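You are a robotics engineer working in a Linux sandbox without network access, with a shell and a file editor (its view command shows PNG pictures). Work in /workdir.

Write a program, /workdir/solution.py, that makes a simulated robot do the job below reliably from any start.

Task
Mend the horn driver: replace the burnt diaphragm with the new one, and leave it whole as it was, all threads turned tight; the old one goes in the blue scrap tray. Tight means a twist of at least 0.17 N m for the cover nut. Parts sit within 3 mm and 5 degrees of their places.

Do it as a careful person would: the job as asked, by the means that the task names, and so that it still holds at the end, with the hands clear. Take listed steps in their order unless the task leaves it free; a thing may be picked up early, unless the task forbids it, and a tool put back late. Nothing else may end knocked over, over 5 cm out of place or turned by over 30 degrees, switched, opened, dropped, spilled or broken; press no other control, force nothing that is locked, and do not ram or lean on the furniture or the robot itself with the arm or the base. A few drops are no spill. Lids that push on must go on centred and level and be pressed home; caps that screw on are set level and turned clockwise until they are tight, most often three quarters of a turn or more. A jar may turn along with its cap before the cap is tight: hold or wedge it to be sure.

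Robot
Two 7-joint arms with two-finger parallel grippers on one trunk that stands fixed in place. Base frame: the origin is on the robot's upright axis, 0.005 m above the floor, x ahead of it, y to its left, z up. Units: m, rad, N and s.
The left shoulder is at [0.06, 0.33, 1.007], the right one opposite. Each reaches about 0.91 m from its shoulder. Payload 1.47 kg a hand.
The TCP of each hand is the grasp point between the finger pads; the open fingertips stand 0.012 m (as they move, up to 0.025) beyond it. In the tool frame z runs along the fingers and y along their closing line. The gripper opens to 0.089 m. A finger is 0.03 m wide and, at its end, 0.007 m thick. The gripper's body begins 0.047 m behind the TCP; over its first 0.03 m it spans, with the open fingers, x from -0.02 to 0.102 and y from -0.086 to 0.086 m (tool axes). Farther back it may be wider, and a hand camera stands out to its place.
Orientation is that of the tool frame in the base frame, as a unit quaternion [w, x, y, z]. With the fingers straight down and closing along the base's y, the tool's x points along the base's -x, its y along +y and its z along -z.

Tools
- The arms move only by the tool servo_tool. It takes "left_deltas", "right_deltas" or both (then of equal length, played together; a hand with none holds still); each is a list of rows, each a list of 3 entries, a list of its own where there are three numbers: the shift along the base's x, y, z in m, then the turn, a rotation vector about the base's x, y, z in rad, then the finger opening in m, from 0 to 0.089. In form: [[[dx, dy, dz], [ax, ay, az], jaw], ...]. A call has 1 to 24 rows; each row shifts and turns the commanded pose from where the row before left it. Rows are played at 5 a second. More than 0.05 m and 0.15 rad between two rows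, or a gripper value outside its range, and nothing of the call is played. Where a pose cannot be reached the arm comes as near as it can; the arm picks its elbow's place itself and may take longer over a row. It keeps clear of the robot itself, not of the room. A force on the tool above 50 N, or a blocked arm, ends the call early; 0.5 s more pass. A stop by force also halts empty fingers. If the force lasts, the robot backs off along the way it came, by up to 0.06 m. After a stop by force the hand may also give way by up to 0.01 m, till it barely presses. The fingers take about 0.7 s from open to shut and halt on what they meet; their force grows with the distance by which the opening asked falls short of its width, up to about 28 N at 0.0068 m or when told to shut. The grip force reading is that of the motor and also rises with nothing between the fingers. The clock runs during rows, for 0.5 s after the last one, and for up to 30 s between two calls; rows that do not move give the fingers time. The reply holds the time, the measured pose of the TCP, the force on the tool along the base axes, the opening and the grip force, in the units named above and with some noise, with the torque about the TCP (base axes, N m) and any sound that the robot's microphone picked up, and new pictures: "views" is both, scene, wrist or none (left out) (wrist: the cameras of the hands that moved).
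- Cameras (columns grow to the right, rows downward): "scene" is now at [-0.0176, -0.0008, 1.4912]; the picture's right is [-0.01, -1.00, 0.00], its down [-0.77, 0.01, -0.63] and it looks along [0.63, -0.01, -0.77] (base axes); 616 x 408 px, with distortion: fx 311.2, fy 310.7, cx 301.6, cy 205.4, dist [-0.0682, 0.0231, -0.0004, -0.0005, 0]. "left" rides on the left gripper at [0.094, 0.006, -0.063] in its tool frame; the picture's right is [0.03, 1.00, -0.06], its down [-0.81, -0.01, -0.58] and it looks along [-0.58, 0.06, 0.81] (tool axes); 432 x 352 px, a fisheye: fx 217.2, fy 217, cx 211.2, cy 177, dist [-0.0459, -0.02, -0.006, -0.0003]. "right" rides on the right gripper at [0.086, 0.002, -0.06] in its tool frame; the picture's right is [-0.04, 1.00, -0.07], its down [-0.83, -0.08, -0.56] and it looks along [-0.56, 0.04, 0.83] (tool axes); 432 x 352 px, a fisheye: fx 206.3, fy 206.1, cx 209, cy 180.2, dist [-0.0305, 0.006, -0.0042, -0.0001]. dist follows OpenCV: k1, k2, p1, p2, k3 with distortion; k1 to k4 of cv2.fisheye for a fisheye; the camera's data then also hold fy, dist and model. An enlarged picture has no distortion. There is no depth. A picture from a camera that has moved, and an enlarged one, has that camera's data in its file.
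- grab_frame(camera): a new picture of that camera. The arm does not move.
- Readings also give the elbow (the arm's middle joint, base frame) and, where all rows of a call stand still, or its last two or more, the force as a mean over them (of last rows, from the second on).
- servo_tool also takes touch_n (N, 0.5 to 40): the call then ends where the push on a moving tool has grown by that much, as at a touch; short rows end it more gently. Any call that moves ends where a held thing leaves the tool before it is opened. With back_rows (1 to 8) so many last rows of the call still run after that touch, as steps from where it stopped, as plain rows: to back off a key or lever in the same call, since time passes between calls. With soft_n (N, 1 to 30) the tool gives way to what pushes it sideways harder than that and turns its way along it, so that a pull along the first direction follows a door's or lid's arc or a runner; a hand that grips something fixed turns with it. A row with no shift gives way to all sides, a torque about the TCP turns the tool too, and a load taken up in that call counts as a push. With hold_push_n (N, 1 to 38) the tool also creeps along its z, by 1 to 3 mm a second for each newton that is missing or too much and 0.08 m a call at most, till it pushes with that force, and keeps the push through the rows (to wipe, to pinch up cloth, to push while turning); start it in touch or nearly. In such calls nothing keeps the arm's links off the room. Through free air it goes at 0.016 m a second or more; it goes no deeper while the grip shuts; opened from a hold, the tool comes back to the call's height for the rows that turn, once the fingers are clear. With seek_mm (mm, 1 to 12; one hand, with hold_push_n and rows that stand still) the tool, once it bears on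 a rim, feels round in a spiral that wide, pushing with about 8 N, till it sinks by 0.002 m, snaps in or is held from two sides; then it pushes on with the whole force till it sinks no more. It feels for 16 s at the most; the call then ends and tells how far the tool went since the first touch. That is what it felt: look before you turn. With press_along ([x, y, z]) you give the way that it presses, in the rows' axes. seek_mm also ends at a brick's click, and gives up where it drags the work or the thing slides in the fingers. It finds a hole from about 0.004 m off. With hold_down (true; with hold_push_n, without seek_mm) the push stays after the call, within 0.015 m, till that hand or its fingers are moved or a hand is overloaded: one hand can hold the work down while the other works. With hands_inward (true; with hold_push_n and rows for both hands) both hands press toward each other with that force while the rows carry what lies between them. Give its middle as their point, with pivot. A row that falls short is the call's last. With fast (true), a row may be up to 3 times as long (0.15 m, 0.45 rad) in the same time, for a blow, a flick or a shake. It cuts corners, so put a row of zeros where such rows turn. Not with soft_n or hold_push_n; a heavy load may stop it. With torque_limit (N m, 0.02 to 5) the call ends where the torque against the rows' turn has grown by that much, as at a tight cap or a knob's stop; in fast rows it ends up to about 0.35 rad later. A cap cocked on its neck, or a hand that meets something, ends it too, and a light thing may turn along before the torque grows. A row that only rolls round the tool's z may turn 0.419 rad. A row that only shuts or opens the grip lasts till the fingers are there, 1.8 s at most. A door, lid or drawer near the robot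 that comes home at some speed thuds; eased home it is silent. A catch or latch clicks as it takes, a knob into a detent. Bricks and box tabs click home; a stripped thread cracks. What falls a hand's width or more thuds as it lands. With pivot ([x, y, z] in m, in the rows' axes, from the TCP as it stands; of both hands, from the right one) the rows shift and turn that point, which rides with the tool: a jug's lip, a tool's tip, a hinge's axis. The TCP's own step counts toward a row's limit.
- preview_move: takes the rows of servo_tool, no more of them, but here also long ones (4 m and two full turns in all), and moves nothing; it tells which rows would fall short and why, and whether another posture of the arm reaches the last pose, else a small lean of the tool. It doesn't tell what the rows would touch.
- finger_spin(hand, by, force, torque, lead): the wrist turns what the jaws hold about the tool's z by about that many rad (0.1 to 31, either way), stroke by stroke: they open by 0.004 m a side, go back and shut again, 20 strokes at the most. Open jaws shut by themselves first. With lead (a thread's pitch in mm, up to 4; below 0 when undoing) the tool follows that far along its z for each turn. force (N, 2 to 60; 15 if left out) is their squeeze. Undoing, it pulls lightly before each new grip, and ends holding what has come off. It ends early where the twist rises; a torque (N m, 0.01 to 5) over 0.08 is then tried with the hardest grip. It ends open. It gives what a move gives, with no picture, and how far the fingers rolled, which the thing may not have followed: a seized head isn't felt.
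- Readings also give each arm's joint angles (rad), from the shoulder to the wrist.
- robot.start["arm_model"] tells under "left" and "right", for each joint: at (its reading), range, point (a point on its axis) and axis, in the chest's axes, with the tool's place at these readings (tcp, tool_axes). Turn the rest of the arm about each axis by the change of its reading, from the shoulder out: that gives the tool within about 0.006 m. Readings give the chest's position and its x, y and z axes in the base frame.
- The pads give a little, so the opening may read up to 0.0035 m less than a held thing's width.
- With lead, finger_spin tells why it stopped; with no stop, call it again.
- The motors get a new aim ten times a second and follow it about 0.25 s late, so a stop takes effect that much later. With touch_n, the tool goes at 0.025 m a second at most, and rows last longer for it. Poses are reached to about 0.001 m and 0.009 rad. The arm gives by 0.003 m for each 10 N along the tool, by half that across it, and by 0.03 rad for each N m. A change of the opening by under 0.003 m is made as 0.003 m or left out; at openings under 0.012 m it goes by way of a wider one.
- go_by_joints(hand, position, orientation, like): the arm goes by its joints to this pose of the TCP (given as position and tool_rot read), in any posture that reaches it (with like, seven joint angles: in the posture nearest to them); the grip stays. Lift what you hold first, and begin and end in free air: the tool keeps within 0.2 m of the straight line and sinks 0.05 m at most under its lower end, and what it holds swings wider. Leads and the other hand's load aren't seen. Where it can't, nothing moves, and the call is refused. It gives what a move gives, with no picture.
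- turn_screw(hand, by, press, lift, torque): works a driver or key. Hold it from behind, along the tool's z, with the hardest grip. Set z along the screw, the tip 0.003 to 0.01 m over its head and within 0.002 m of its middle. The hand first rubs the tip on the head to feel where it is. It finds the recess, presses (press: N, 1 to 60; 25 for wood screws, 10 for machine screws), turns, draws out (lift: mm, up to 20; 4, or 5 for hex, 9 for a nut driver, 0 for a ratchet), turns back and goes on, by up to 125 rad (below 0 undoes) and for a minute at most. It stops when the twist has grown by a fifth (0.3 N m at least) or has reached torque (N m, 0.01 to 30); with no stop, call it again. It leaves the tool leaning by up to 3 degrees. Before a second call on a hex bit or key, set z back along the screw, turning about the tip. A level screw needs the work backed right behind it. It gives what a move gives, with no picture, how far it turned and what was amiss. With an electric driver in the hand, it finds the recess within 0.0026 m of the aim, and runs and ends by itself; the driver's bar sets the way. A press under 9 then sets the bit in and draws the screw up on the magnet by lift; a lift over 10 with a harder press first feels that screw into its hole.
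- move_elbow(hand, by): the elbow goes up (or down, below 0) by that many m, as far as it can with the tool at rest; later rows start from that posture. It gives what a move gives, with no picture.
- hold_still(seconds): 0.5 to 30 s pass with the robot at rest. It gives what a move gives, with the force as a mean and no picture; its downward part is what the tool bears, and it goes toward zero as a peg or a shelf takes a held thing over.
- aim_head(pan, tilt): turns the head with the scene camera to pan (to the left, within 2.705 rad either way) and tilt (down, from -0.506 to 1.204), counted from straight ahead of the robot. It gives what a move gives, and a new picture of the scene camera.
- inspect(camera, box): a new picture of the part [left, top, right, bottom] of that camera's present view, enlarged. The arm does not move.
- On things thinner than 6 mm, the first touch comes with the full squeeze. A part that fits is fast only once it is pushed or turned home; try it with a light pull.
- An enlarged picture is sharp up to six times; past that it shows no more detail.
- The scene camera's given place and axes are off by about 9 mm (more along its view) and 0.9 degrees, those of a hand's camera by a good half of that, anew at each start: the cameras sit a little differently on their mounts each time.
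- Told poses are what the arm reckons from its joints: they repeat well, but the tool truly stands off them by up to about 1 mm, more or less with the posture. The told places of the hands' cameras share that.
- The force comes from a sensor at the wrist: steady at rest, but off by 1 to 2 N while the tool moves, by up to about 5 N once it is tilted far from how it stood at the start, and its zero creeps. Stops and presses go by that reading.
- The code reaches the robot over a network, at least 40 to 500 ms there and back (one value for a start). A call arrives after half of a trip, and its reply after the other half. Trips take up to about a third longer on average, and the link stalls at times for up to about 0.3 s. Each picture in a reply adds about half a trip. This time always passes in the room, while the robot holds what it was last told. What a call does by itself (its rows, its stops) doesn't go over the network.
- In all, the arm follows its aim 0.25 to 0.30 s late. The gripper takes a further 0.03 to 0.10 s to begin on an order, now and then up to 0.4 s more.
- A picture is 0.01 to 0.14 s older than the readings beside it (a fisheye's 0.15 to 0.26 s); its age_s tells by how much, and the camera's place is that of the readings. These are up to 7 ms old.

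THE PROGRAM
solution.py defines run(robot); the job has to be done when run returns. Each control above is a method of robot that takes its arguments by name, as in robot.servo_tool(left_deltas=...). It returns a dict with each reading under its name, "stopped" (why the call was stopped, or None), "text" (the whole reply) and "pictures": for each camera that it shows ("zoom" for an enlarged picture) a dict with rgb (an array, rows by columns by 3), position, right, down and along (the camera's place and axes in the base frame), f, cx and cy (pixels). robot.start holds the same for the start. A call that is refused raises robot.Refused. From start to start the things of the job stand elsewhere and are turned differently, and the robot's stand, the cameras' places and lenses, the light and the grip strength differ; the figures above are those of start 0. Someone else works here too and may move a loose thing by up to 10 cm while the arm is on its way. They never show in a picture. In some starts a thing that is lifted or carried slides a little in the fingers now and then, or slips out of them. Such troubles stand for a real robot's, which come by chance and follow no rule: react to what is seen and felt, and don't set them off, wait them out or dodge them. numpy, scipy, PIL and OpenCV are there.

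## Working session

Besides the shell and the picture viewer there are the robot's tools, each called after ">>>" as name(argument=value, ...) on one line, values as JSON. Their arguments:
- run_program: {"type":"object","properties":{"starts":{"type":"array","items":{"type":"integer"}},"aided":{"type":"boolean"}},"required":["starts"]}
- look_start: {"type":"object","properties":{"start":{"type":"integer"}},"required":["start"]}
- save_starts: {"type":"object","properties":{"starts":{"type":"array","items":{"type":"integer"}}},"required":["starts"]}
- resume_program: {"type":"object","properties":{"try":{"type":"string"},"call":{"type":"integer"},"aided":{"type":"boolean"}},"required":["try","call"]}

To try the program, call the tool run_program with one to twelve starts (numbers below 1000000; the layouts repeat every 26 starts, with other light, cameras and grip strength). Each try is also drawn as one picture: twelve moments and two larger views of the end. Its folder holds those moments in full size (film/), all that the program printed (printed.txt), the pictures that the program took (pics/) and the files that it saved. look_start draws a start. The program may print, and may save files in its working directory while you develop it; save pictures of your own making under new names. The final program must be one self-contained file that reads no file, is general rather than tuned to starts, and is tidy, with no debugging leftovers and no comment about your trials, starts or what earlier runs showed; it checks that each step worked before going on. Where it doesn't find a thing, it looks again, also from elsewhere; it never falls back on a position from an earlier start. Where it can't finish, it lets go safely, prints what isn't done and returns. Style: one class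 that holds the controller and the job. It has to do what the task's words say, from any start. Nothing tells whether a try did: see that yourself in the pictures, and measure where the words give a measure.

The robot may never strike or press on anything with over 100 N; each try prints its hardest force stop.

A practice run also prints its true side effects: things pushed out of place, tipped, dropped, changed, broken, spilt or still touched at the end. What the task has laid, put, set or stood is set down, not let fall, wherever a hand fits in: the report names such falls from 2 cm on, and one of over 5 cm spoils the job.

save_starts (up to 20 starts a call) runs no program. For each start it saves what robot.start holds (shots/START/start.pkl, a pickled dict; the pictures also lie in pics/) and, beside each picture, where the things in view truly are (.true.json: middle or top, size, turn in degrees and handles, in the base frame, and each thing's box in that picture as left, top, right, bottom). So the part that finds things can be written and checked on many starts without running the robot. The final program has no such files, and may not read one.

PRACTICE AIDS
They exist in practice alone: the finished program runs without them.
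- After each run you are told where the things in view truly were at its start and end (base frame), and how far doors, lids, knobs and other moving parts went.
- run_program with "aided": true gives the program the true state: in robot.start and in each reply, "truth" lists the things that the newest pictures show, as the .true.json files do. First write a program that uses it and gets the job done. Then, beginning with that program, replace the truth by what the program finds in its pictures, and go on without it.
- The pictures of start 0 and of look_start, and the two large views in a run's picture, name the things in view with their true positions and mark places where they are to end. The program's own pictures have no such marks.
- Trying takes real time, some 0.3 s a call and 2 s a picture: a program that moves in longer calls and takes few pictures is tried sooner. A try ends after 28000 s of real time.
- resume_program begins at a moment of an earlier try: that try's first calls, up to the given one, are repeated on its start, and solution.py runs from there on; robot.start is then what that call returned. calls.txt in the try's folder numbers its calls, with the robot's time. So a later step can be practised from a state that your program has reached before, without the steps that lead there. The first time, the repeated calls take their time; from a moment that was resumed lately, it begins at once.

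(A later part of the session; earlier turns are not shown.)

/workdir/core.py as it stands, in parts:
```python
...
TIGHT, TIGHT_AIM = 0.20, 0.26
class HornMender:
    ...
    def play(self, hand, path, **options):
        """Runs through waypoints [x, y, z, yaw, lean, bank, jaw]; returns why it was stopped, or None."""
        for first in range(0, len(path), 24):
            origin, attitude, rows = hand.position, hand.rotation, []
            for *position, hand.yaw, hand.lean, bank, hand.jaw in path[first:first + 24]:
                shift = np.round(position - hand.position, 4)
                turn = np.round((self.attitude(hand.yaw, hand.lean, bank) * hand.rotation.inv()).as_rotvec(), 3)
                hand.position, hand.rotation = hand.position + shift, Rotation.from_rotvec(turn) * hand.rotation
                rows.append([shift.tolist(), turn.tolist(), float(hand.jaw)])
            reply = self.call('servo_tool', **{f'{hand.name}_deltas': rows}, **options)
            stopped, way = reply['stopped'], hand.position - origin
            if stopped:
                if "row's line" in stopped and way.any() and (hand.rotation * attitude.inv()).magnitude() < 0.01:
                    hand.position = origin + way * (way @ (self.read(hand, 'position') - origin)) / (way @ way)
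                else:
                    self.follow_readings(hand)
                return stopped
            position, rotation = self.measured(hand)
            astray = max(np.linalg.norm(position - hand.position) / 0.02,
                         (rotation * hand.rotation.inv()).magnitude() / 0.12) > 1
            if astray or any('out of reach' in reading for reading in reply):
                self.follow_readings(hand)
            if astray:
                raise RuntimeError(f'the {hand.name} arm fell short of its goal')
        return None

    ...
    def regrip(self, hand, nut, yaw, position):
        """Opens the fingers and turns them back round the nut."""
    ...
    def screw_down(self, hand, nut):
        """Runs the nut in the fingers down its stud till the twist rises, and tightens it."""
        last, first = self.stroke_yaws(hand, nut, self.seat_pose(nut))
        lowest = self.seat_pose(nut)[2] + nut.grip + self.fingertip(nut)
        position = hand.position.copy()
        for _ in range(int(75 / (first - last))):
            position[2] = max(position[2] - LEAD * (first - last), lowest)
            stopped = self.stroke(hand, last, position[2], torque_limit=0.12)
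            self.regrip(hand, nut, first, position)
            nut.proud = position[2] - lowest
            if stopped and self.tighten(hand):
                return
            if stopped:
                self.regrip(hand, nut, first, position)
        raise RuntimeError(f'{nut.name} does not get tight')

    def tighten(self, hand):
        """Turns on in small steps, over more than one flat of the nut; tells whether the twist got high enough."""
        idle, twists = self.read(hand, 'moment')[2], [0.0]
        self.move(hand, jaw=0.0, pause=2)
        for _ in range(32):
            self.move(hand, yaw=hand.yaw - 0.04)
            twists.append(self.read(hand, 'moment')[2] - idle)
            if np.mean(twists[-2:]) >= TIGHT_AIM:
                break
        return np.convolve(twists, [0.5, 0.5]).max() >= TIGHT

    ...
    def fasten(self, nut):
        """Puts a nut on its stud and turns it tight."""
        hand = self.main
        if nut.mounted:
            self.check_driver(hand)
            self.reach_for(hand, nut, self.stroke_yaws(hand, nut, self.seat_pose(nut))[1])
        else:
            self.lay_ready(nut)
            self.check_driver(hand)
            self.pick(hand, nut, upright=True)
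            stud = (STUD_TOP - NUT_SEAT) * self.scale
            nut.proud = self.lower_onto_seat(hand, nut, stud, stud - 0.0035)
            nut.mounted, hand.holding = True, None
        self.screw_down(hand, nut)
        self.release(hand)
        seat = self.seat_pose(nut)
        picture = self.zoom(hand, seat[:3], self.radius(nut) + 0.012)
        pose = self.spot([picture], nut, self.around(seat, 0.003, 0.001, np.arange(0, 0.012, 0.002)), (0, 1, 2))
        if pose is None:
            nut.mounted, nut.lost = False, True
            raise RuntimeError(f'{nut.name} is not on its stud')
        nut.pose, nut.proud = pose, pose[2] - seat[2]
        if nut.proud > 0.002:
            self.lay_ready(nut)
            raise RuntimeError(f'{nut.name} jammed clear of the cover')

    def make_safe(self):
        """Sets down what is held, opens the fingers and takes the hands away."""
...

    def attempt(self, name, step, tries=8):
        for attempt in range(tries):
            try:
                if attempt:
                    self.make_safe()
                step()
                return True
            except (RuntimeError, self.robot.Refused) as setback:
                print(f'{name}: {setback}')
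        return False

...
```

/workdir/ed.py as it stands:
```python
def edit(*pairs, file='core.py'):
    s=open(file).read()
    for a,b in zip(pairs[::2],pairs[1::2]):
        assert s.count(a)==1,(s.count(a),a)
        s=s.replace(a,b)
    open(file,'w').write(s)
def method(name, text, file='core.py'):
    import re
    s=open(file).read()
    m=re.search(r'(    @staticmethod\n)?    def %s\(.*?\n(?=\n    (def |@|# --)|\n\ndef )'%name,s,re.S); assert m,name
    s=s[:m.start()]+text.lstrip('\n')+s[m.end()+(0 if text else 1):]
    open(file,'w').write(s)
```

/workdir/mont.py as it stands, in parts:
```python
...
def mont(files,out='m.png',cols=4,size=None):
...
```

View /workdir/runs/053_start90/film.png

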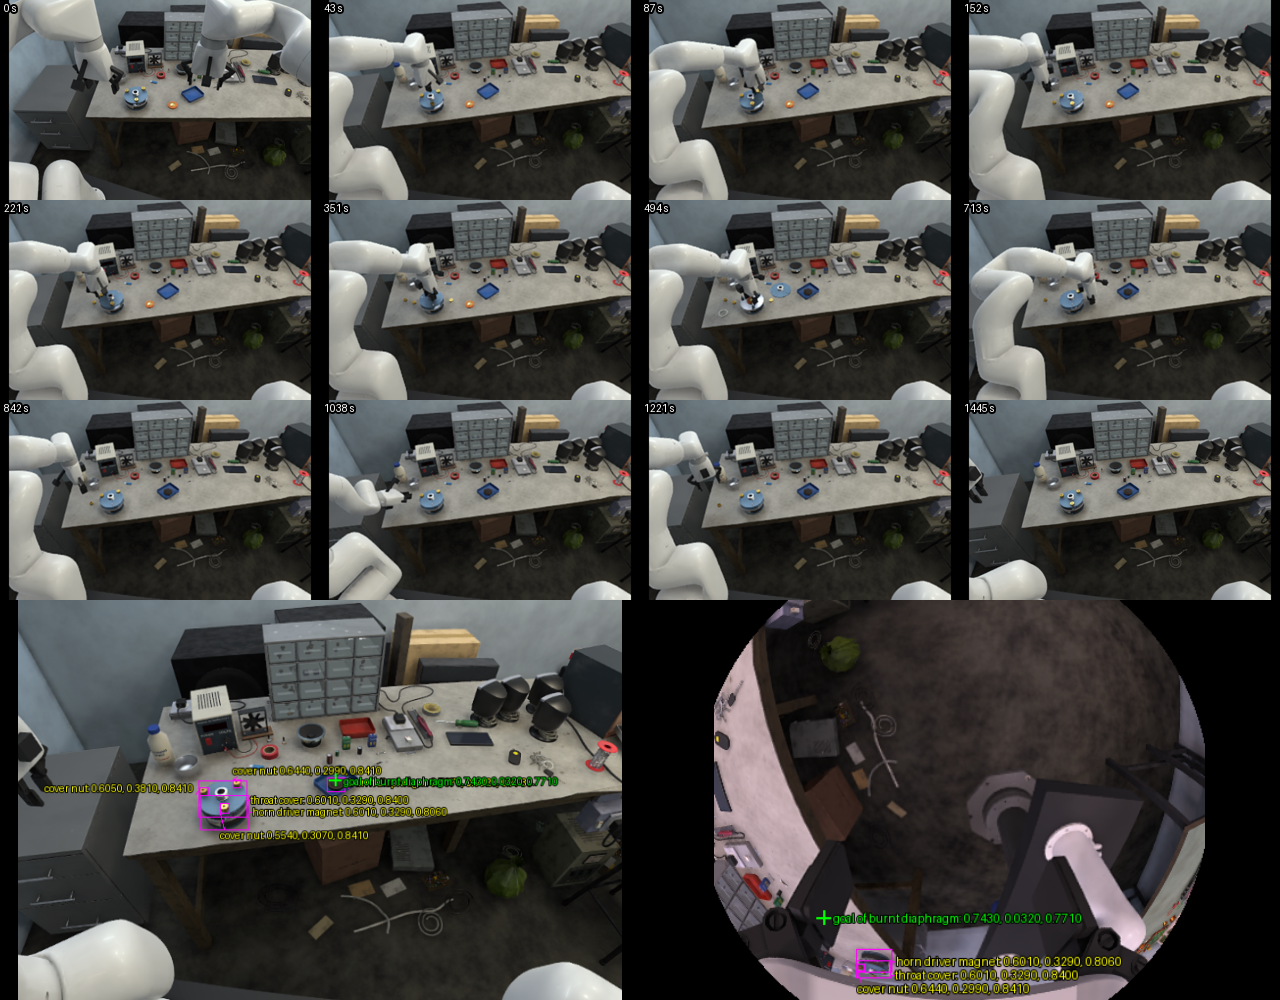

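View /workdir/runs/053_start25/film.png

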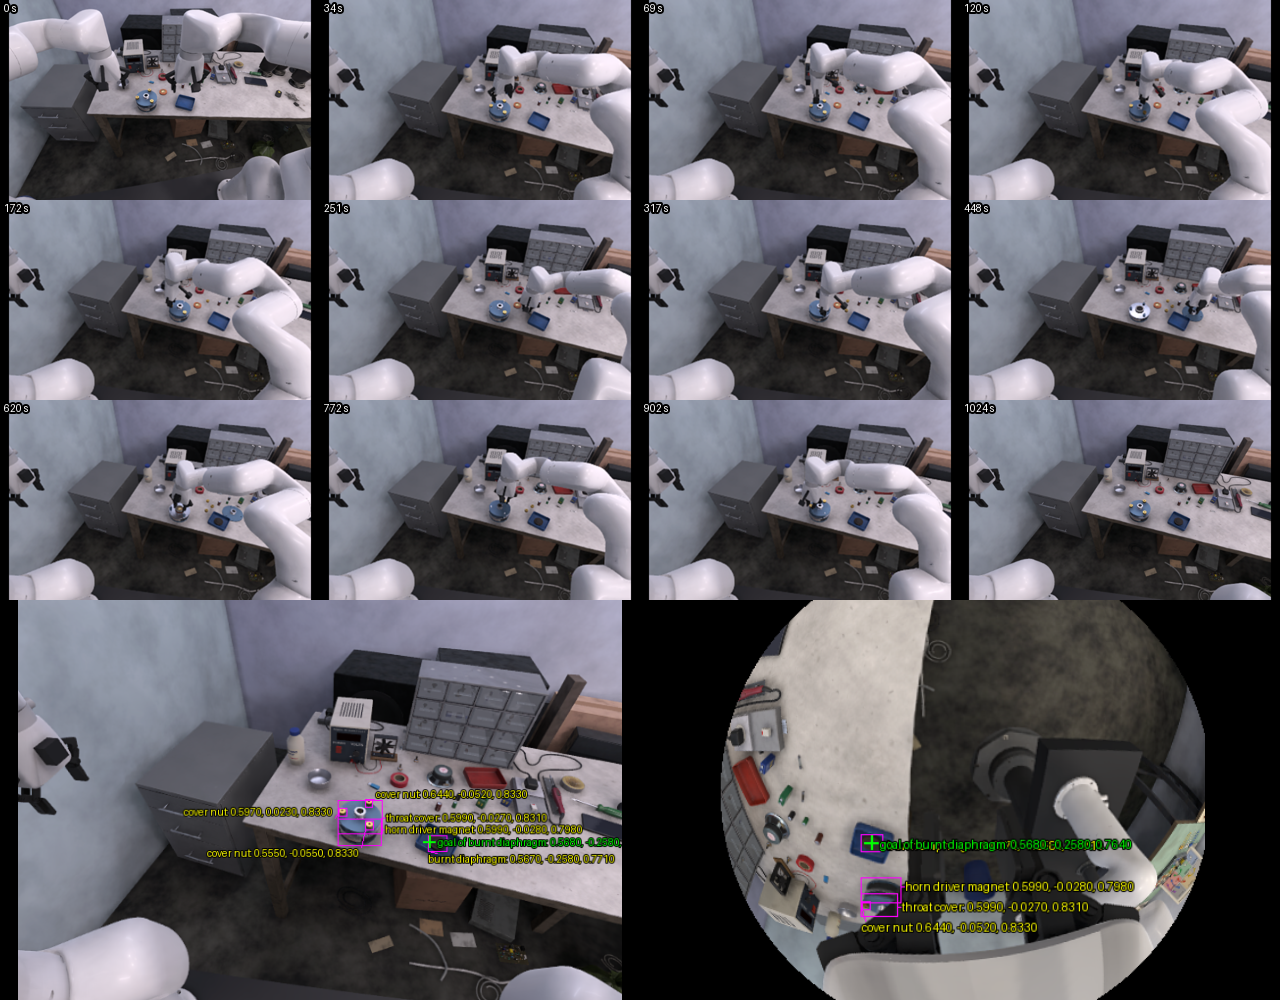

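```bash
cd /workdir && ls runs/053_start25 runs/053_start25/film; ls runs/053_start25/pics | wc -l; ls runs/053_start25/pics | tail -12; sed -n '380,384p' runs/053_start25/calls.txt | cut -c1-600; cat tq.py
```

```text
runs/053_start25:
calls.txt
film
film.png
pics
printed.txt
solution.py

runs/053_start25/film:
00_0s.png
01_34s.png
02_69s.png
03_120s.png
04_172s.png
05_251s.png
06_317s.png
07_448s.png
08_620s.png
09_772s.png
10_902s.png
11_1024s.png
144
443_zoom.json
443_zoom.png
451_zoom.json
451_zoom.png
492_zoom.json
492_zoom.png
496_zoom.json
496_zoom.png
497_zoom.json
497_zoom.png
498_zoom.json
498_zoom.png
380 897.4 s servo_tool
381 898.3 s servo_tool
382 899.3 s servo_tool
383 900.3 s servo_tool
384 901.7 s servo_tool
import sys,re,glob,numpy as np
for f in sorted(glob.glob('runs/%s_start*/log.txt'%sys.argv[1])):
    out=[];cur=None;last=0
    for l in open(f):
        m=re.search(r' M \[.*?,.*?,(.*?)\]',l)
        if '> tighten' in l: cur=[]; idle=last
        elif '< tighten' in l: out.append('%.2f/%d%s'%(max(cur)-idle,len(cur),'' if 'True' in l else '!')); cur=None
        elif m:
            last=float(m[1])
            if cur is not None: cur.append(last)
    print(f.split('/')[1],*out)
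```

```bash
cd /workdir && cat mont.py | head -20; grep -l "burnt diaphragm slipped" runs/*/log.txt runs/*/printed.txt | sed 's/runs\///' | tr '\n' ' '; echo; grep -n "inspect" runs/053_start25/calls.txt | tail -26 | tr '\n' ';'; ls runs/053_start25/pics | grep png | tail -28 | tr '\n' ' '
```

```text
import sys,cv2,numpy as np
def mont(files,out='m.png',cols=4,size=None):
    ims=[cv2.imread(f) if isinstance(f,str) else f for f in files]
    if size: ims=[cv2.resize(i,None,fx=size/max(i.shape[:2]),fy=size/max(i.shape[:2]),interpolation=cv2.INTER_CUBIC) for i in ims]
    H=max(i.shape[0] for i in ims);W=max(i.shape[1] for i in ims)
    rows=(len(ims)+cols-1)//cols
    M=np.zeros((rows*H,min(cols,len(ims))*W,3),np.uint8)
    for k,i in enumerate(ims):
        if i.ndim==2: i=cv2.cvtColor(i,cv2.COLOR_GRAY2BGR)
        M[k//cols*H:k//cols*H+i.shape[0],k%cols*W:k%cols*W+i.shape[1]]=i
        if isinstance(files[k],str): cv2.putText(M,files[k].split('/')[-1],(k%cols*W+3,k//cols*H+12),0,0.4,(0,255,255),1)
    cv2.imwrite(out,M)
if __name__=='__main__':
    mont(sys.argv[3:],cols=int(sys.argv[1]),size=int(sys.argv[2]) or None)
016_start4/log.txt 027_start37/log.txt 016_start4/printed.txt 027_start37/printed.txt 
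233:233 581.5 s inspect;235:235 584.2 s inspect;238:238 593.0 s inspect;248:248 610.7 s inspect;256:256 622.9 s inspect;259:259 625.9 s inspect;261:261 628.6 s inspect;264:264 637.6 s inspect;272:272 653.2 s inspect;285:285 675.9 s inspect;288:288 679.6 s inspect;290:290 682.2 s inspect;293:293 692.0 s inspect;302:302 713.9 s inspect;335:335 793.6 s inspect;338:338 796.5 s inspect;341:341 804.7 s inspect;352:352 823.4 s inspect;386:386 903.6 s inspect;389:389 906.9 s inspect;392:392 915.3 s inspect;400:400 929.9 s inspect;439:439 1016.1 s inspect;443:443 1023.0 s inspect;444:444 1023.4 s inspect;445:445 1024.1 s inspect;260_zoom.png 272_zoom.png 275_zoom.png 277_zoom.png 281_zoom.png 291_zoom.png 300_zoom.png 303_zoom.png 305_zoom.png 308_zoom.png 317_zoom.png 330_zoom.png 333_zoom.png 335_zoom.png 339_zoom.png 348_zoom.png 383_zoom.png 386_zoom.png 389_zoom.png 401_zoom.png 437_zoom.png 440_zoom.png 443_zoom.png 451_zoom.png 492_zoom.png 496_zoom.png 497_zoom.png 498_zoom.png 
```

```bash
cd /workdir && python3 - <<'E'
import glob
from mont import mont
F=[]
for s in (25,86,88,91,94):
    P=sorted(glob.glob('runs/053_start%d/pics/*.png'%s))
    F+=[P[-23],P[-19],P[-4]]
F=F[0::3]+F[1::3]+F[2::3]
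mont(F,cols=5,size=230)
E
grep -n "SETBACK\|=====\|< examine" runs/027_start37/log.txt | sed -n 9,20p | cut -c1-170; grep -n "SETBACK\|< examine" runs/016_start4/log.txt | cut -c1-170
```

```text
220: 120  318.3  ===== take off cover
274: 132  339.3   SETBACK put_down RuntimeError('the cover slipped out of the fingers')
288: 140  351.7   < examine [ 0.6278  0.26    0.8257  0.875   0.0012 -0.0024]
356: 161  405.8   < examine [ 0.6498  0.1056  0.7654  0.8726 -0.0013 -0.0011]
357: 161  405.8  ===== take off spacer ring
398: 178  451.1  ===== scrap the burnt diaphragm
431: 191  472.8   SETBACK lay_in_tray RuntimeError('the burnt diaphragm slipped out of the fingers')
443: 199  483.3   < examine [ 0.5959  0.0868  0.771  -0.1787  0.0266 -0.0029]
507: 227  541.5   < examine [ 0.58    0.0052  0.7649  0.0777  0.0283 -0.0062]
545: 248  586.0  ===== fit the new diaphragm
632: 288  657.9  ===== fit the spacer ring
681: 318  702.1  ===== fit the cover
297: 182  465.7   SETBACK calibrate RuntimeError('the burnt diaphragm is not where it was seen')
313: 196  489.3   < examine [ 0.5704 -0.1503  0.7699 -0.213  -0.0205  0.1167]
360: 225  555.1   SETBACK calibrate RuntimeError('the burnt diaphragm is not where it was seen')
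376: 239  580.5   < examine [ 0.6243 -0.019   0.7698  1.096   0.0371  0.149 ]
395: 246  596.9   SETBACK pick RuntimeError("stopped in row 8 (left hand): the force on the tool changed by as much as was asked; the commanded pose now lies on the row's
412: 261  623.5   < examine [ 0.6247 -0.0193  0.7699  1.096  -0.0013 -0.0102]
429: 274  652.5   SETBACK calibrate RuntimeError('the burnt diaphragm is not where it was seen')
445: 288  677.7   < examine [ 0.6244 -0.0196  0.7701  1.096  -0.0331  0.0796]
462: 301  705.1   SETBACK calibrate RuntimeError('the burnt diaphragm is not where it was seen')
478: 315  730.2   < examine [ 0.6245 -0.0195  0.7701  1.096  -0.0655  0.1051]
508: 327  758.8    SETBACK touch_down RuntimeError('the burnt diaphragm slipped out of the fingers')
```

View /workdir/m.png

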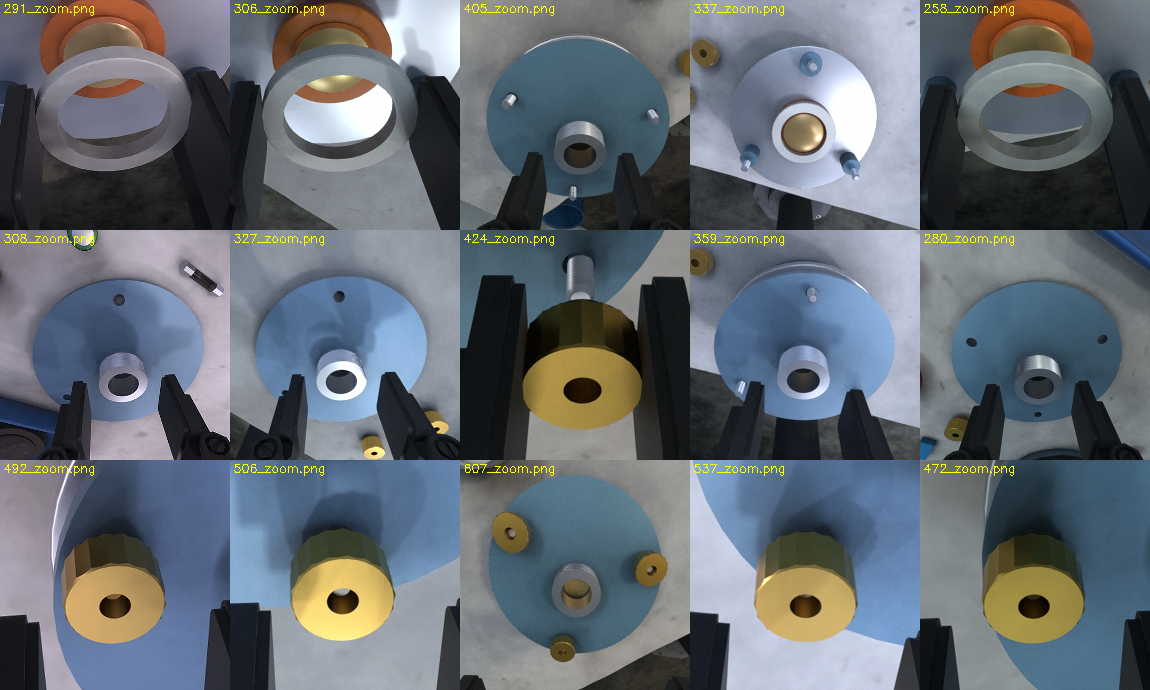

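```bash
cd /workdir && python3 - <<'E'
import glob
from mont import mont
F=[]
for s,ks in ((25,[-20]),(86,[-20]),(94,[-20]),(88,[-27,-28])):
    P=sorted(glob.glob('runs/053_start%d/pics/*.png'%s))
    F+=[P[k] for k in ks]
mont(F,cols=5,size=230)
E
```

```text
(no output)
```

View /workdir/m.png

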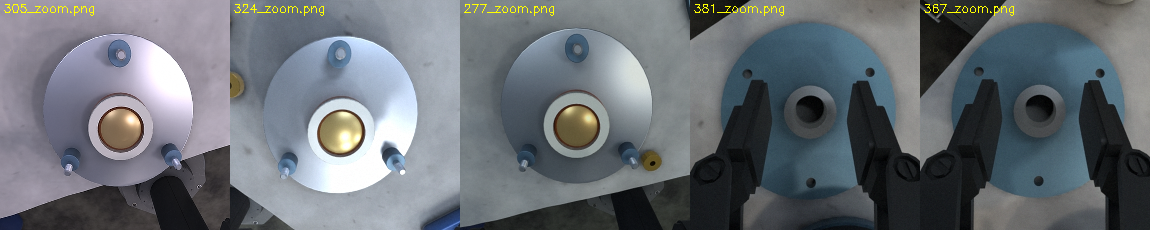

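```bash
cd /workdir && python3 - <<'E'
import glob
from mont import mont
P=sorted(glob.glob('runs/053_start88/pics/*.png'))
mont([P[k] for k in (-26,-25)],cols=2,size=230)
E
cat > p31.py <<'E'
from ed import *
edit('''            if stopped and self.tighten(hand):
                return
            if stopped:
                self.regrip(hand, nut, first, position)
''','''            if stopped:
                twist = self.tighten(hand)
                if twist >= TIGHT:
                    return twist
                self.regrip(hand, nut, first, position)
''',
'''        """Runs the nut in the fingers down its stud till the twist rises, and tightens it."""''',
'''        """Runs the nut in the fingers down its stud and tightens it; returns the twist that it took."""''',
'''over more than one flat of the nut; tells whether the twist got high enough."""''',
'''over more than one flat of the nut; returns the highest twist."""''',
'''        return np.convolve(twists, [0.5, 0.5]).max() >= TIGHT''','''        return np.convolve(twists, [0.5, 0.5]).max()''',
'''        self.screw_down(hand, nut)
''','''        twist = self.screw_down(hand, nut)
''',
'''            raise RuntimeError(f'{nut.name} jammed clear of the cover')
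''','''            raise RuntimeError(f'{nut.name} jammed clear of the cover')
        print(f'{nut.name} is tight at {twist:.2f} N m')
''',
'def attempt(self, name, step, tries=8):','def attempt(self, name, step, tries=12):')
E
python3 p31.py && diff core.py core_bak52.py | wc -l; sed -i 's/step, tries=8)/step, tries=12)/' dev.py; cat core.py dev.py > solution.py
```

```text
29
```

View /workdir/m.png

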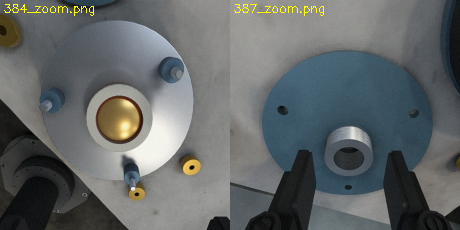

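>>> run_program(starts=[90,51,77,96,97,98,99,100,101,102,103,116], aided=true)

```text
start 90: the program ran to its end; ended at 909 s after 431 calls; force stops 0; side effects: none; picture: runs/054_start90/film.png
truly, at the start (base frame, m): horn driver magnet middle [0.602, 0.329, 0.806], turned -124.0 degrees; new diaphragm middle [0.633, 0.128, 0.774], turned -37.0 degrees; throat cover middle [0.602, 0.33, 0.84], turned -124.0 degrees; cover nut middle [0.645, 0.3, 0.841], turned -124.0 degrees; cover nut middle [0.606, 0.382, 0.841], turned -124.0 degrees; cover nut middle [0.555, 0.306, 0.842], turned 30.0 degrees; blue scrap tray top [0.743, 0.032, 0.771], turned 136.0 degrees; blue scrap tray middle [0.743, 0.032, 0.778], turned 136.0 degrees
truly, at the end (base frame, m): horn driver magnet middle [0.601, 0.33, 0.806], turned -125.0 degrees; new diaphragm middle [0.601, 0.33, 0.819], turned -50.0 degrees; spacer ring middle [0.601, 0.33, 0.824], turned -119.0 degrees; throat cover middle [0.601, 0.33, 0.84], turned -125.0 degrees; cover nut middle [0.644, 0.299, 0.841], turned 50.0 degrees; cover nut middle [0.606, 0.382, 0.841], turned -77.0 degrees; cover nut middle [0.554, 0.307, 0.841], turned 93.0 degrees; burnt diaphragm middle [0.741, 0.031, 0.778], turned -74.0 degrees; blue scrap tray top [0.743, 0.032, 0.771], turned 136.0 degrees
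truly, parts that move: supply volts knob turns from -135 (shut) to 135 (open) degrees: -135 at the start, -135 to -135 on the way, -135 at the end; supply power switch turns from -11 (shut) to 11 (open) degrees: -11 at the start, -11 to -11 on the way, -11 at the end
The horn driver is mended.

start 51: the program ran to its end; ended at 1100 s after 446 calls; force stops 0; side effects: none; picture: runs/054_start51/film.png
truly, at the start (base frame, m): horn driver magnet middle [0.599, -0.028, 0.798], turned -118.0 degrees; new diaphragm middle [0.688, -0.142, 0.767], turned 23.0 degrees; throat cover middle [0.599, -0.028, 0.831], turned -118.0 degrees; cover nut middle [0.644, -0.052, 0.834], turned -2.0 degrees; cover nut middle [0.597, 0.023, 0.833], turned -118.0 degrees; cover nut middle [0.556, -0.055, 0.833], turned -118.0 degrees; blue scrap tray top [0.568, -0.258, 0.764], turned 61.0 degrees; blue scrap tray middle [0.568, -0.258, 0.772], turned 61.0 degrees; brown capacitor middle [0.711, -0.28, 0.775], turned -105.0 degrees; green capacitor middle [0.73, -0.336, 0.771], turned -142.0 degrees
truly, at the end (base frame, m): horn driver magnet middle [0.599, -0.027, 0.798], turned -118.0 degrees; new diaphragm middle [0.599, -0.027, 0.811], turned -30.0 degrees; throat cover middle [0.599, -0.026, 0.831], turned -119.0 degrees; cover nut middle [0.644, -0.052, 0.833], turned -71.0 degrees; cover nut middle [0.597, 0.024, 0.833], turned -94.0 degrees; cover nut middle [0.555, -0.054, 0.833], turned -120.0 degrees; burnt diaphragm middle [0.568, -0.257, 0.771], turned -119.0 degrees; blue scrap tray top [0.568, -0.258, 0.764], turned 61.0 degrees
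truly, parts that move: supply volts knob turns from -135 (shut) to 135 (open) degrees: -135 at the start, -135 to -135 on the way, -135 at the end; supply power switch turns from -11 (shut) to 11 (open) degrees: -11 at the start, -11 to -11 on the way, -11 at the end; red iron switch turns from -11 (shut) to 11 (open) degrees: -11 at the start, -11 to -11 on the way, -11 at the end
The horn driver is mended.

start 77: the program ran to its end; ended at 889 s after 414 calls; force stops 0; side effects: none; picture: runs/054_start77/film.png
truly, at the start (base frame, m): horn driver magnet middle [0.599, -0.028, 0.798], turned -118.0 degrees; new diaphragm middle [0.688, -0.142, 0.767], turned 23.0 degrees; throat cover middle [0.599, -0.028, 0.831], turned -118.0 degrees; cover nut middle [0.644, -0.052, 0.834], turned -2.0 degrees; cover nut middle [0.597, 0.023, 0.833], turned -118.0 degrees; cover nut middle [0.556, -0.055, 0.833], turned -118.0 degrees; blue scrap tray top [0.568, -0.258, 0.764], turned 61.0 degrees; blue scrap tray middle [0.568, -0.258, 0.772], turned 61.0 degrees; brown capacitor middle [0.711, -0.28, 0.775], turned -105.0 degrees; green capacitor middle [0.73, -0.336, 0.771], turned -142.0 degrees
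truly, at the end (base frame, m): horn driver magnet middle [0.599, -0.028, 0.798], turned -118.0 degrees; new diaphragm middle [0.599, -0.027, 0.811], turned -27.0 degrees; throat cover middle [0.599, -0.027, 0.831], turned -118.0 degrees; cover nut middle [0.644, -0.051, 0.833], turned 67.0 degrees; cover nut middle [0.597, 0.024, 0.833], turned -80.0 degrees; cover nut middle [0.556, -0.055, 0.833], turned -105.0 degrees; burnt diaphragm middle [0.569, -0.257, 0.771], turned -114.0 degrees; blue scrap tray top [0.568, -0.258, 0.764], turned 61.0 degrees
truly, parts that move: supply volts knob turns from -135 (shut) to 135 (open) degrees: -135 at the start, -135 to -135 on the way, -135 at the end; supply power switch turns from -11 (shut) to 11 (open) degrees: -11 at the start, -11 to -11 on the way, -11 at the end; red iron switch turns from -11 (shut) to 11 (open) degrees: -11 at the start, -11 to -11 on the way, -11 at the end
The horn driver is mended.

start 96: the program ran to its end; ended at 1230 s after 538 calls; force stops 0; side effects: none; picture: runs/054_start96/film.png
truly, at the start (base frame, m): horn driver magnet middle [0.587, 0.313, 0.8], turned -105.0 degrees; new diaphragm middle [0.691, 0.119, 0.768], turned -159.0 degrees; throat cover middle [0.587, 0.313, 0.834], turned -105.0 degrees; cover nut middle [0.638, 0.299, 0.836], turned -159.0 degrees; cover nut middle [0.574, 0.364, 0.838], turned 9.0 degrees; cover nut middle [0.55, 0.276, 0.835], turned -105.0 degrees; blue scrap tray top [0.582, 0.024, 0.764], turned -73.0 degrees; blue scrap tray middle [0.582, 0.024, 0.77], turned -73.0 degrees; steel dish middle [0.696, 0.405, 0.777], turned -93.0 degrees; spirit bottle cap middle [0.731, 0.557, 0.89], turned -60.0 degrees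; brown capacitor middle [0.74, 0.046, 0.776], turned -61.0 degrees; green capacitor middle [0.76, 0.006, 0.771], turned -36.0 degrees
truly, at the end (base frame, m): horn driver magnet middle [0.587, 0.314, 0.8], turned -105.0 degrees; new diaphragm middle [0.588, 0.313, 0.813], turned -145.0 degrees; spacer ring middle [0.588, 0.313, 0.818], turned -99.0 degrees; throat cover middle [0.587, 0.314, 0.834], turned -105.0 degrees; cover nut middle [0.638, 0.3, 0.835], turned -5.0 degrees; cover nut middle [0.574, 0.365, 0.835], turned -119.0 degrees; cover nut middle [0.55, 0.276, 0.835], turned 177.0 degrees; burnt diaphragm middle [0.584, 0.024, 0.771], turned -73.0 degrees; blue scrap tray top [0.582, 0.024, 0.764], turned -73.0 degrees; spirit bottle cap middle [0.731, 0.557, 0.89], turned -60.0 degrees
truly, parts that move: supply volts knob turns from -135 (shut) to 135 (open) degrees: -135 at the start, -135 to -135 on the way, -135 at the end; supply power switch turns from -11 (shut) to 11 (open) degrees: -11 at the start, -11 to -11 on the way, -11 at the end
95 259.7 lower_onto_bench ('the nut 2 slipped out of the fingers')
315 741.6 pick ('the nut 1 slipped out of the fingers')
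332 780.5 reach_for ('the nut 1 is not where it was')
The horn driver is mended.

start 97: the program ran to its end; ended at 990 s after 461 calls; force stops 0; side effects: none; picture: runs/054_start97/film.png
truly, at the start (base frame, m): horn driver magnet middle [0.696, 0.201, 0.807], turned -116.0 degrees; new diaphragm middle [0.782, 0.022, 0.776], turned 62.0 degrees; throat cover middle [0.695, 0.201, 0.84], turned -116.0 degrees; cover nut middle [0.741, 0.178, 0.842], turned -146.0 degrees; cover nut middle [0.692, 0.252, 0.843], turned 85.0 degrees; cover nut middle [0.653, 0.173, 0.842], turned -116.0 degrees; blue scrap tray top [0.703, -0.099, 0.773], turned -80.0 degrees; blue scrap tray middle [0.703, -0.099, 0.781], turned -80.0 degrees
truly, at the end (base frame, m): horn driver magnet middle [0.695, 0.201, 0.807], turned -117.0 degrees; new diaphragm middle [0.696, 0.2, 0.82], turned 69.0 degrees; spacer ring middle [0.696, 0.2, 0.825], turned -117.0 degrees; throat cover middle [0.696, 0.2, 0.84], turned -117.0 degrees; cover nut middle [0.741, 0.177, 0.842], turned 171.0 degrees; cover nut middle [0.693, 0.252, 0.842], turned -5.0 degrees; cover nut middle [0.653, 0.173, 0.842], turned -13.0 degrees; burnt diaphragm middle [0.703, -0.097, 0.78], turned -125.0 degrees; blue scrap tray top [0.702, -0.099, 0.773], turned -80.0 degrees
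truly, parts that move: supply volts knob turns from -135 (shut) to 135 (open) degrees: -135 at the start, -135 to -135 on the way, -135 at the end; supply power switch turns from -11 (shut) to 11 (open) degrees: -11 at the start, -11 to -11 on the way, -11 at the end
The horn driver is mended.

start 98: the program ran to its end; ended at 946 s after 461 calls; force stops 0; side effects: none; picture: runs/054_start98/film.png
truly, at the start (base frame, m): horn driver magnet middle [0.637, 0.334, 0.796], turned -51.0 degrees; new diaphragm middle [0.575, 0.132, 0.764], turned 150.0 degrees; throat cover middle [0.636, 0.334, 0.831], turned -51.0 degrees; cover nut middle [0.678, 0.368, 0.832], turned -51.0 degrees; cover nut middle [0.587, 0.353, 0.832], turned 71.0 degrees; cover nut middle [0.645, 0.282, 0.834], turned 157.0 degrees; blue scrap tray top [0.709, 0.083, 0.761], turned 109.0 degrees; spirit bottle cap middle [0.832, 0.531, 0.886], turned -107.0 degrees; black capacitor middle [0.725, -0.017, 0.769], turned -104.0 degrees; blue scrap tray middle [0.709, 0.083, 0.768], turned 109.0 degrees; steel dish middle [0.766, 0.392, 0.775], turned -62.0 degrees; green capacitor middle [0.755, -0.071, 0.767], turned -100.0 degrees; cleaning spirit bottle middle [0.832, 0.531, 0.824], turned -107.0 degrees
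truly, at the end (base frame, m): horn driver magnet middle [0.636, 0.335, 0.796], turned -51.0 degrees; new diaphragm middle [0.637, 0.335, 0.809], turned -151.0 degrees; spacer ring middle [0.637, 0.335, 0.814], turned -51.0 degrees; throat cover middle [0.636, 0.335, 0.831], turned -51.0 degrees; cover nut middle [0.677, 0.368, 0.832], turned 14.0 degrees; cover nut middle [0.586, 0.354, 0.832], turned 82.0 degrees; cover nut middle [0.645, 0.282, 0.832], turned -43.0 degrees; burnt diaphragm middle [0.709, 0.083, 0.768], turned -72.0 degrees; blue scrap tray top [0.709, 0.083, 0.761], turned 109.0 degrees; black motorbike key middle [0.601, -0.696, 0.76], turned -153.0 degrees
truly, parts that move: supply volts knob turns from -135 (shut) to 135 (open) degrees: -135 at the start, -135 to -135 on the way, -135 at the end; supply power switch turns from -11 (shut) to 11 (open) degrees: -11 at the start, -11 to -11 on the way, -11 at the end
The horn driver is mended.

start 99: the program ran to its end; ended at 1223 s after 570 calls; force stops 0; side effects: none; picture: runs/054_start99/film.png
truly, at the start (base frame, m): horn driver magnet middle [0.663, 0.026, 0.791], turned -95.0 degrees; new diaphragm middle [0.554, -0.104, 0.76], turned -155.0 degrees; throat cover middle [0.663, 0.026, 0.825], turned -95.0 degrees; cover nut middle [0.714, 0.021, 0.828], turned 94.0 degrees; cover nut middle [0.642, 0.073, 0.828], turned -147.0 degrees; cover nut middle [0.633, -0.016, 0.826], turned -95.0 degrees; blue scrap tray top [0.646, -0.208, 0.758], turned -101.0 degrees
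truly, at the end (base frame, m): horn driver magnet middle [0.665, 0.025, 0.791], turned -97.0 degrees; new diaphragm middle [0.664, 0.025, 0.804], turned 110.0 degrees; throat cover middle [0.664, 0.025, 0.825], turned -96.0 degrees; cover nut middle [0.716, 0.019, 0.826], turned -159.0 degrees; cover nut middle [0.644, 0.072, 0.826], turned -134.0 degrees; cover nut middle [0.634, -0.016, 0.826], turned 91.0 degrees; burnt diaphragm middle [0.645, -0.207, 0.765], turned 73.0 degrees; blue scrap tray top [0.646, -0.208, 0.758], turned -101.0 degrees; black motorbike key middle [0.505, -0.83, 0.757], turned -162.0 degrees
truly, parts that move: supply volts knob turns from -135 (shut) to 135 (open) degrees: -135 at the start, -135 to -135 on the way, -135 at the end; supply power switch turns from -11 (shut) to 11 (open) degrees: -11 at the start, -11 to -11 on the way, -11 at the end
105 262.1 lower_onto_bench ('the nut 2 slipped out of the fingers')
470 1026.8 NOTE ['heard: thud']
470 1026.8 lower_onto_seat ('the nut 3 slipped out of the fingers')
The horn driver is mended.

start 100: the program ran to its end; ended at 966 s after 436 calls; force stops 0; side effects: none; picture: runs/054_start100/film.png
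truly, at the start (base frame, m): horn driver magnet middle [0.69, 0.232, 0.796], turned -120.0 degrees; new diaphragm middle [0.776, 0.089, 0.764], turned 106.0 degrees; throat cover middle [0.69, 0.233, 0.83], turned -120.0 degrees; cover nut middle [0.735, 0.206, 0.832], turned -99.0 degrees; cover nut middle [0.69, 0.285, 0.831], turned 32.0 degrees; cover nut middle [0.644, 0.207, 0.831], turned -120.0 degrees; blue scrap tray top [0.721, -0.031, 0.761], turned 80.0 degrees
truly, at the end (base frame, m): horn driver magnet middle [0.69, 0.233, 0.796], turned -121.0 degrees; new diaphragm middle [0.69, 0.233, 0.809], turned 113.0 degrees; throat cover middle [0.69, 0.233, 0.83], turned -121.0 degrees; cover nut middle [0.735, 0.206, 0.831], turned 20.0 degrees; cover nut middle [0.691, 0.285, 0.831], turned 161.0 degrees; cover nut middle [0.644, 0.208, 0.831], turned -76.0 degrees; burnt diaphragm middle [0.719, -0.027, 0.768], turned -100.0 degrees; blue scrap tray top [0.721, -0.031, 0.761], turned 80.0 degrees
truly, parts that move: supply volts knob turns from -135 (shut) to 135 (open) degrees: -135 at the start, -135 to -135 on the way, -135 at the end; supply power switch turns from -11 (shut) to 11 (open) degrees: -11 at the start, -11 to -11 on the way, -11 at the end
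The horn driver is mended.

start 101: the program ran to its end; ended at 1078 s after 528 calls; force stops 0; side effects: none; picture: runs/054_start101/film.png
truly, at the start (base frame, m): horn driver magnet middle [0.655, -0.006, 0.792], turned -110.0 degrees; new diaphragm middle [0.543, -0.189, 0.76], turned -35.0 degrees; throat cover middle [0.655, -0.006, 0.826], turned -110.0 degrees; cover nut middle [0.705, -0.024, 0.829], turned 169.0 degrees; cover nut middle [0.646, 0.046, 0.828], turned -176.0 degrees; cover nut middle [0.615, -0.04, 0.829], turned 40.0 degrees; blue scrap tray top [0.66, -0.187, 0.756], turned 84.0 degrees; blue scrap tray middle [0.66, -0.187, 0.763], turned 84.0 degrees; steel dish middle [0.798, 0.191, 0.772], turned -129.0 degrees
truly, at the end (base frame, m): horn driver magnet middle [0.654, -0.007, 0.792], turned -111.0 degrees; throat cover middle [0.654, -0.007, 0.826], turned -110.0 degrees; cover nut middle [0.704, -0.025, 0.827], turned 49.0 degrees; cover nut middle [0.646, 0.045, 0.827], turned 161.0 degrees; cover nut middle [0.614, -0.04, 0.827], turned 12.0 degrees; burnt diaphragm middle [0.659, -0.186, 0.764], turned 95.0 degrees; blue scrap tray top [0.66, -0.187, 0.756], turned 84.0 degrees
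truly, parts that move: supply volts knob turns from -135 (shut) to 135 (open) degrees: -135 at the start, -135 to -135 on the way, -135 at the end; supply power switch turns from -11 (shut) to 11 (open) degrees: -11 at the start, -11 to -11 on the way, -11 at the end
321 656.2 reach_for ('the nut 1 is not where it was')
The horn driver is mended.

start 102: the program ran to its end; ended at 1810 s after 687 calls; force stops 0; side effects: hd nut1 is still touched; picture: runs/054_start102/film.png
truly, at the start (base frame, m): horn driver magnet middle [0.652, 0.375, 0.792], turned -57.0 degrees; new diaphragm middle [0.799, 0.108, 0.761], turned 156.0 degrees; throat cover middle [0.652, 0.375, 0.826], turned -57.0 degrees; cover nut middle [0.696, 0.403, 0.828], turned -102.0 degrees; cover nut middle [0.606, 0.399, 0.828], turned -57.0 degrees; cover nut middle [0.655, 0.323, 0.828], turned -57.0 degrees; blue scrap tray top [0.649, 0.135, 0.757], turned 60.0 degrees; blue scrap tray middle [0.649, 0.135, 0.764], turned 60.0 degrees; spirit bottle cap middle [0.783, 0.692, 0.883], turned -116.0 degrees; steel dish middle [0.741, 0.575, 0.771], turned -104.0 degrees
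truly, at the end (base frame, m): horn driver magnet middle [0.652, 0.375, 0.792], turned -57.0 degrees; new diaphragm middle [0.653, 0.375, 0.805], turned -153.0 degrees; spacer ring middle [0.653, 0.375, 0.81], turned -58.0 degrees; throat cover middle [0.653, 0.375, 0.826], turned -57.0 degrees; cover nut middle [0.696, 0.403, 0.828], turned 62.0 degrees; cover nut middle [0.625, 0.508, 0.762], turned -138.0 degrees; cover nut middle [0.683, 0.274, 0.762], turned 121.0 degrees; burnt diaphragm middle [0.651, 0.135, 0.764], turned -119.0 degrees; blue scrap tray top [0.649, 0.135, 0.757], turned 60.0 degrees; steel dish middle [0.741, 0.575, 0.771], turned -104.0 degrees; blue memory stick middle [0.797, 0.386, 0.757], turned -6.0 degrees; supply power switch middle [0.852, 0.55, 0.81], turned to -11.0 degrees (shut -11.0, open 11.0); cleaning spirit bottle middle [0.783, 0.692, 0.82], turned -116.0 degrees; supply volts knob middle [0.866, 0.491, 0.807], turned to -135.0 degrees (shut -135.0, open 135.0); red fan lead middle [0.877, 0.438, 0.757]; insulating tape middle [0.895, 0.357, 0.762], turned -115.0 degrees
truly, parts that move: supply volts knob turns from -135 (shut) to 135 (open) degrees: -135 at the start, -135 to -135 on the way, -135 at the end; supply power switch turns from -11 (shut) to 11 (open) degrees: -11 at the start, -11 to -11 on the way, -11 at the end
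338 749.0 lower_onto_seat ('the nut 2 slipped out of the fingers')
392 910.8 search ('the nut 2 was not found')
409 968.1 pick ('the nut 2 slipped out of the fingers')
453 1094.8 touch_down ('nothing was felt under the hand')
458 1105.1 touch_down ('nothing was felt under the hand')
504 1220.2 search ('the nut 2 was not found')
540 1352.2 search ('the nut 2 was not found')
628 1669.9 touch_down ('nothing was felt under the hand')
633 1680.1 touch_down ('nothing was felt under the hand')
638 1690.2 touch_down ('nothing was felt under the hand')
643 1700.3 touch_down ('nothing was felt under the hand')
672 1778.7 touch_down ('nothing was felt under the hand')
Not done: tighten nut 2, tighten nut 3, put the driver back in its place, see that the burnt diaphragm is still in the t

start 103: the program ran to its end; ended at 874 s after 404 calls; force stops 0; side effects: none; picture: runs/054_start103/film.png
truly, at the start (base frame, m): horn driver magnet middle [0.599, -0.028, 0.798], turned -118.0 degrees; new diaphragm middle [0.688, -0.142, 0.767], turned 23.0 degrees; throat cover middle [0.599, -0.028, 0.831], turned -118.0 degrees; cover nut middle [0.644, -0.052, 0.834], turned -2.0 degrees; cover nut middle [0.597, 0.023, 0.833], turned -118.0 degrees; cover nut middle [0.556, -0.055, 0.833], turned -118.0 degrees; blue scrap tray top [0.568, -0.258, 0.764], turned 61.0 degrees; blue scrap tray middle [0.568, -0.258, 0.772], turned 61.0 degrees; brown capacitor middle [0.711, -0.28, 0.775], turned -105.0 degrees; green capacitor middle [0.73, -0.336, 0.771], turned -142.0 degrees
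truly, at the end (base frame, m): horn driver magnet middle [0.598, -0.028, 0.798], turned -117.0 degrees; new diaphragm middle [0.599, -0.028, 0.811], turned -29.0 degrees; throat cover middle [0.599, -0.028, 0.831], turned -117.0 degrees; cover nut middle [0.644, -0.051, 0.833], turned -81.0 degrees; cover nut middle [0.596, 0.023, 0.833], turned -96.0 degrees; cover nut middle [0.555, -0.055, 0.833], turned -103.0 degrees; burnt diaphragm middle [0.568, -0.258, 0.771], turned -119.0 degrees; blue scrap tray top [0.568, -0.258, 0.764], turned 61.0 degrees
truly, parts that move: supply volts knob turns from -135 (shut) to 135 (open) degrees: -135 at the start, -135 to -135 on the way, -135 at the end; supply power switch turns from -11 (shut) to 11 (open) degrees: -11 at the start, -11 to -11 on the way, -11 at the end; red iron switch turns from -11 (shut) to 11 (open) degrees: -11 at the start, -11 to -11 on the way, -11 at the end
The horn driver is mended.

start 116: the program ran to its end; ended at 971 s after 479 calls; force stops 0; side effects: none; picture: runs/054_start116/film.png
truly, at the start (base frame, m): horn driver magnet middle [0.602, 0.329, 0.806], turned -124.0 degrees; new diaphragm middle [0.633, 0.128, 0.774], turned -37.0 degrees; throat cover middle [0.602, 0.33, 0.84], turned -124.0 degrees; cover nut middle [0.645, 0.3, 0.841], turned -124.0 degrees; cover nut middle [0.606, 0.382, 0.841], turned -124.0 degrees; cover nut middle [0.555, 0.306, 0.842], turned 30.0 degrees; blue scrap tray top [0.743, 0.032, 0.771], turned 136.0 degrees; blue scrap tray middle [0.743, 0.032, 0.778], turned 136.0 degrees; spirit bottle cap middle [0.8, 0.597, 0.897], turned -79.0 degrees; steel dish middle [0.761, 0.503, 0.785], turned -23.0 degrees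; cleaning spirit bottle middle [0.8, 0.597, 0.834], turned -79.0 degrees
truly, at the end (base frame, m): horn driver magnet middle [0.602, 0.33, 0.806], turned -124.0 degrees; new diaphragm middle [0.602, 0.329, 0.819], turned 33.0 degrees; spacer ring middle [0.602, 0.33, 0.824], turned -124.0 degrees; throat cover middle [0.602, 0.331, 0.84], turned -124.0 degrees; cover nut middle [0.645, 0.301, 0.841], turned 127.0 degrees; cover nut middle [0.605, 0.382, 0.841], turned -41.0 degrees; cover nut middle [0.555, 0.307, 0.841], turned -131.0 degrees; burnt diaphragm middle [0.743, 0.034, 0.778], turned -74.0 degrees; blue scrap tray top [0.743, 0.032, 0.771], turned 136.0 degrees
truly, parts that move: supply volts knob turns from -135 (shut) to 135 (open) degrees: -135 at the start, -135 to -135 on the way, -135 at the end; supply power switch turns from -11 (shut) to 11 (open) degrees: -11 at the start, -11 to -11 on the way, -11 at the end
198 460.0 lower_onto_seat ('the new diaphragm has slid up between the fingers')
The horn driver is mended.
```

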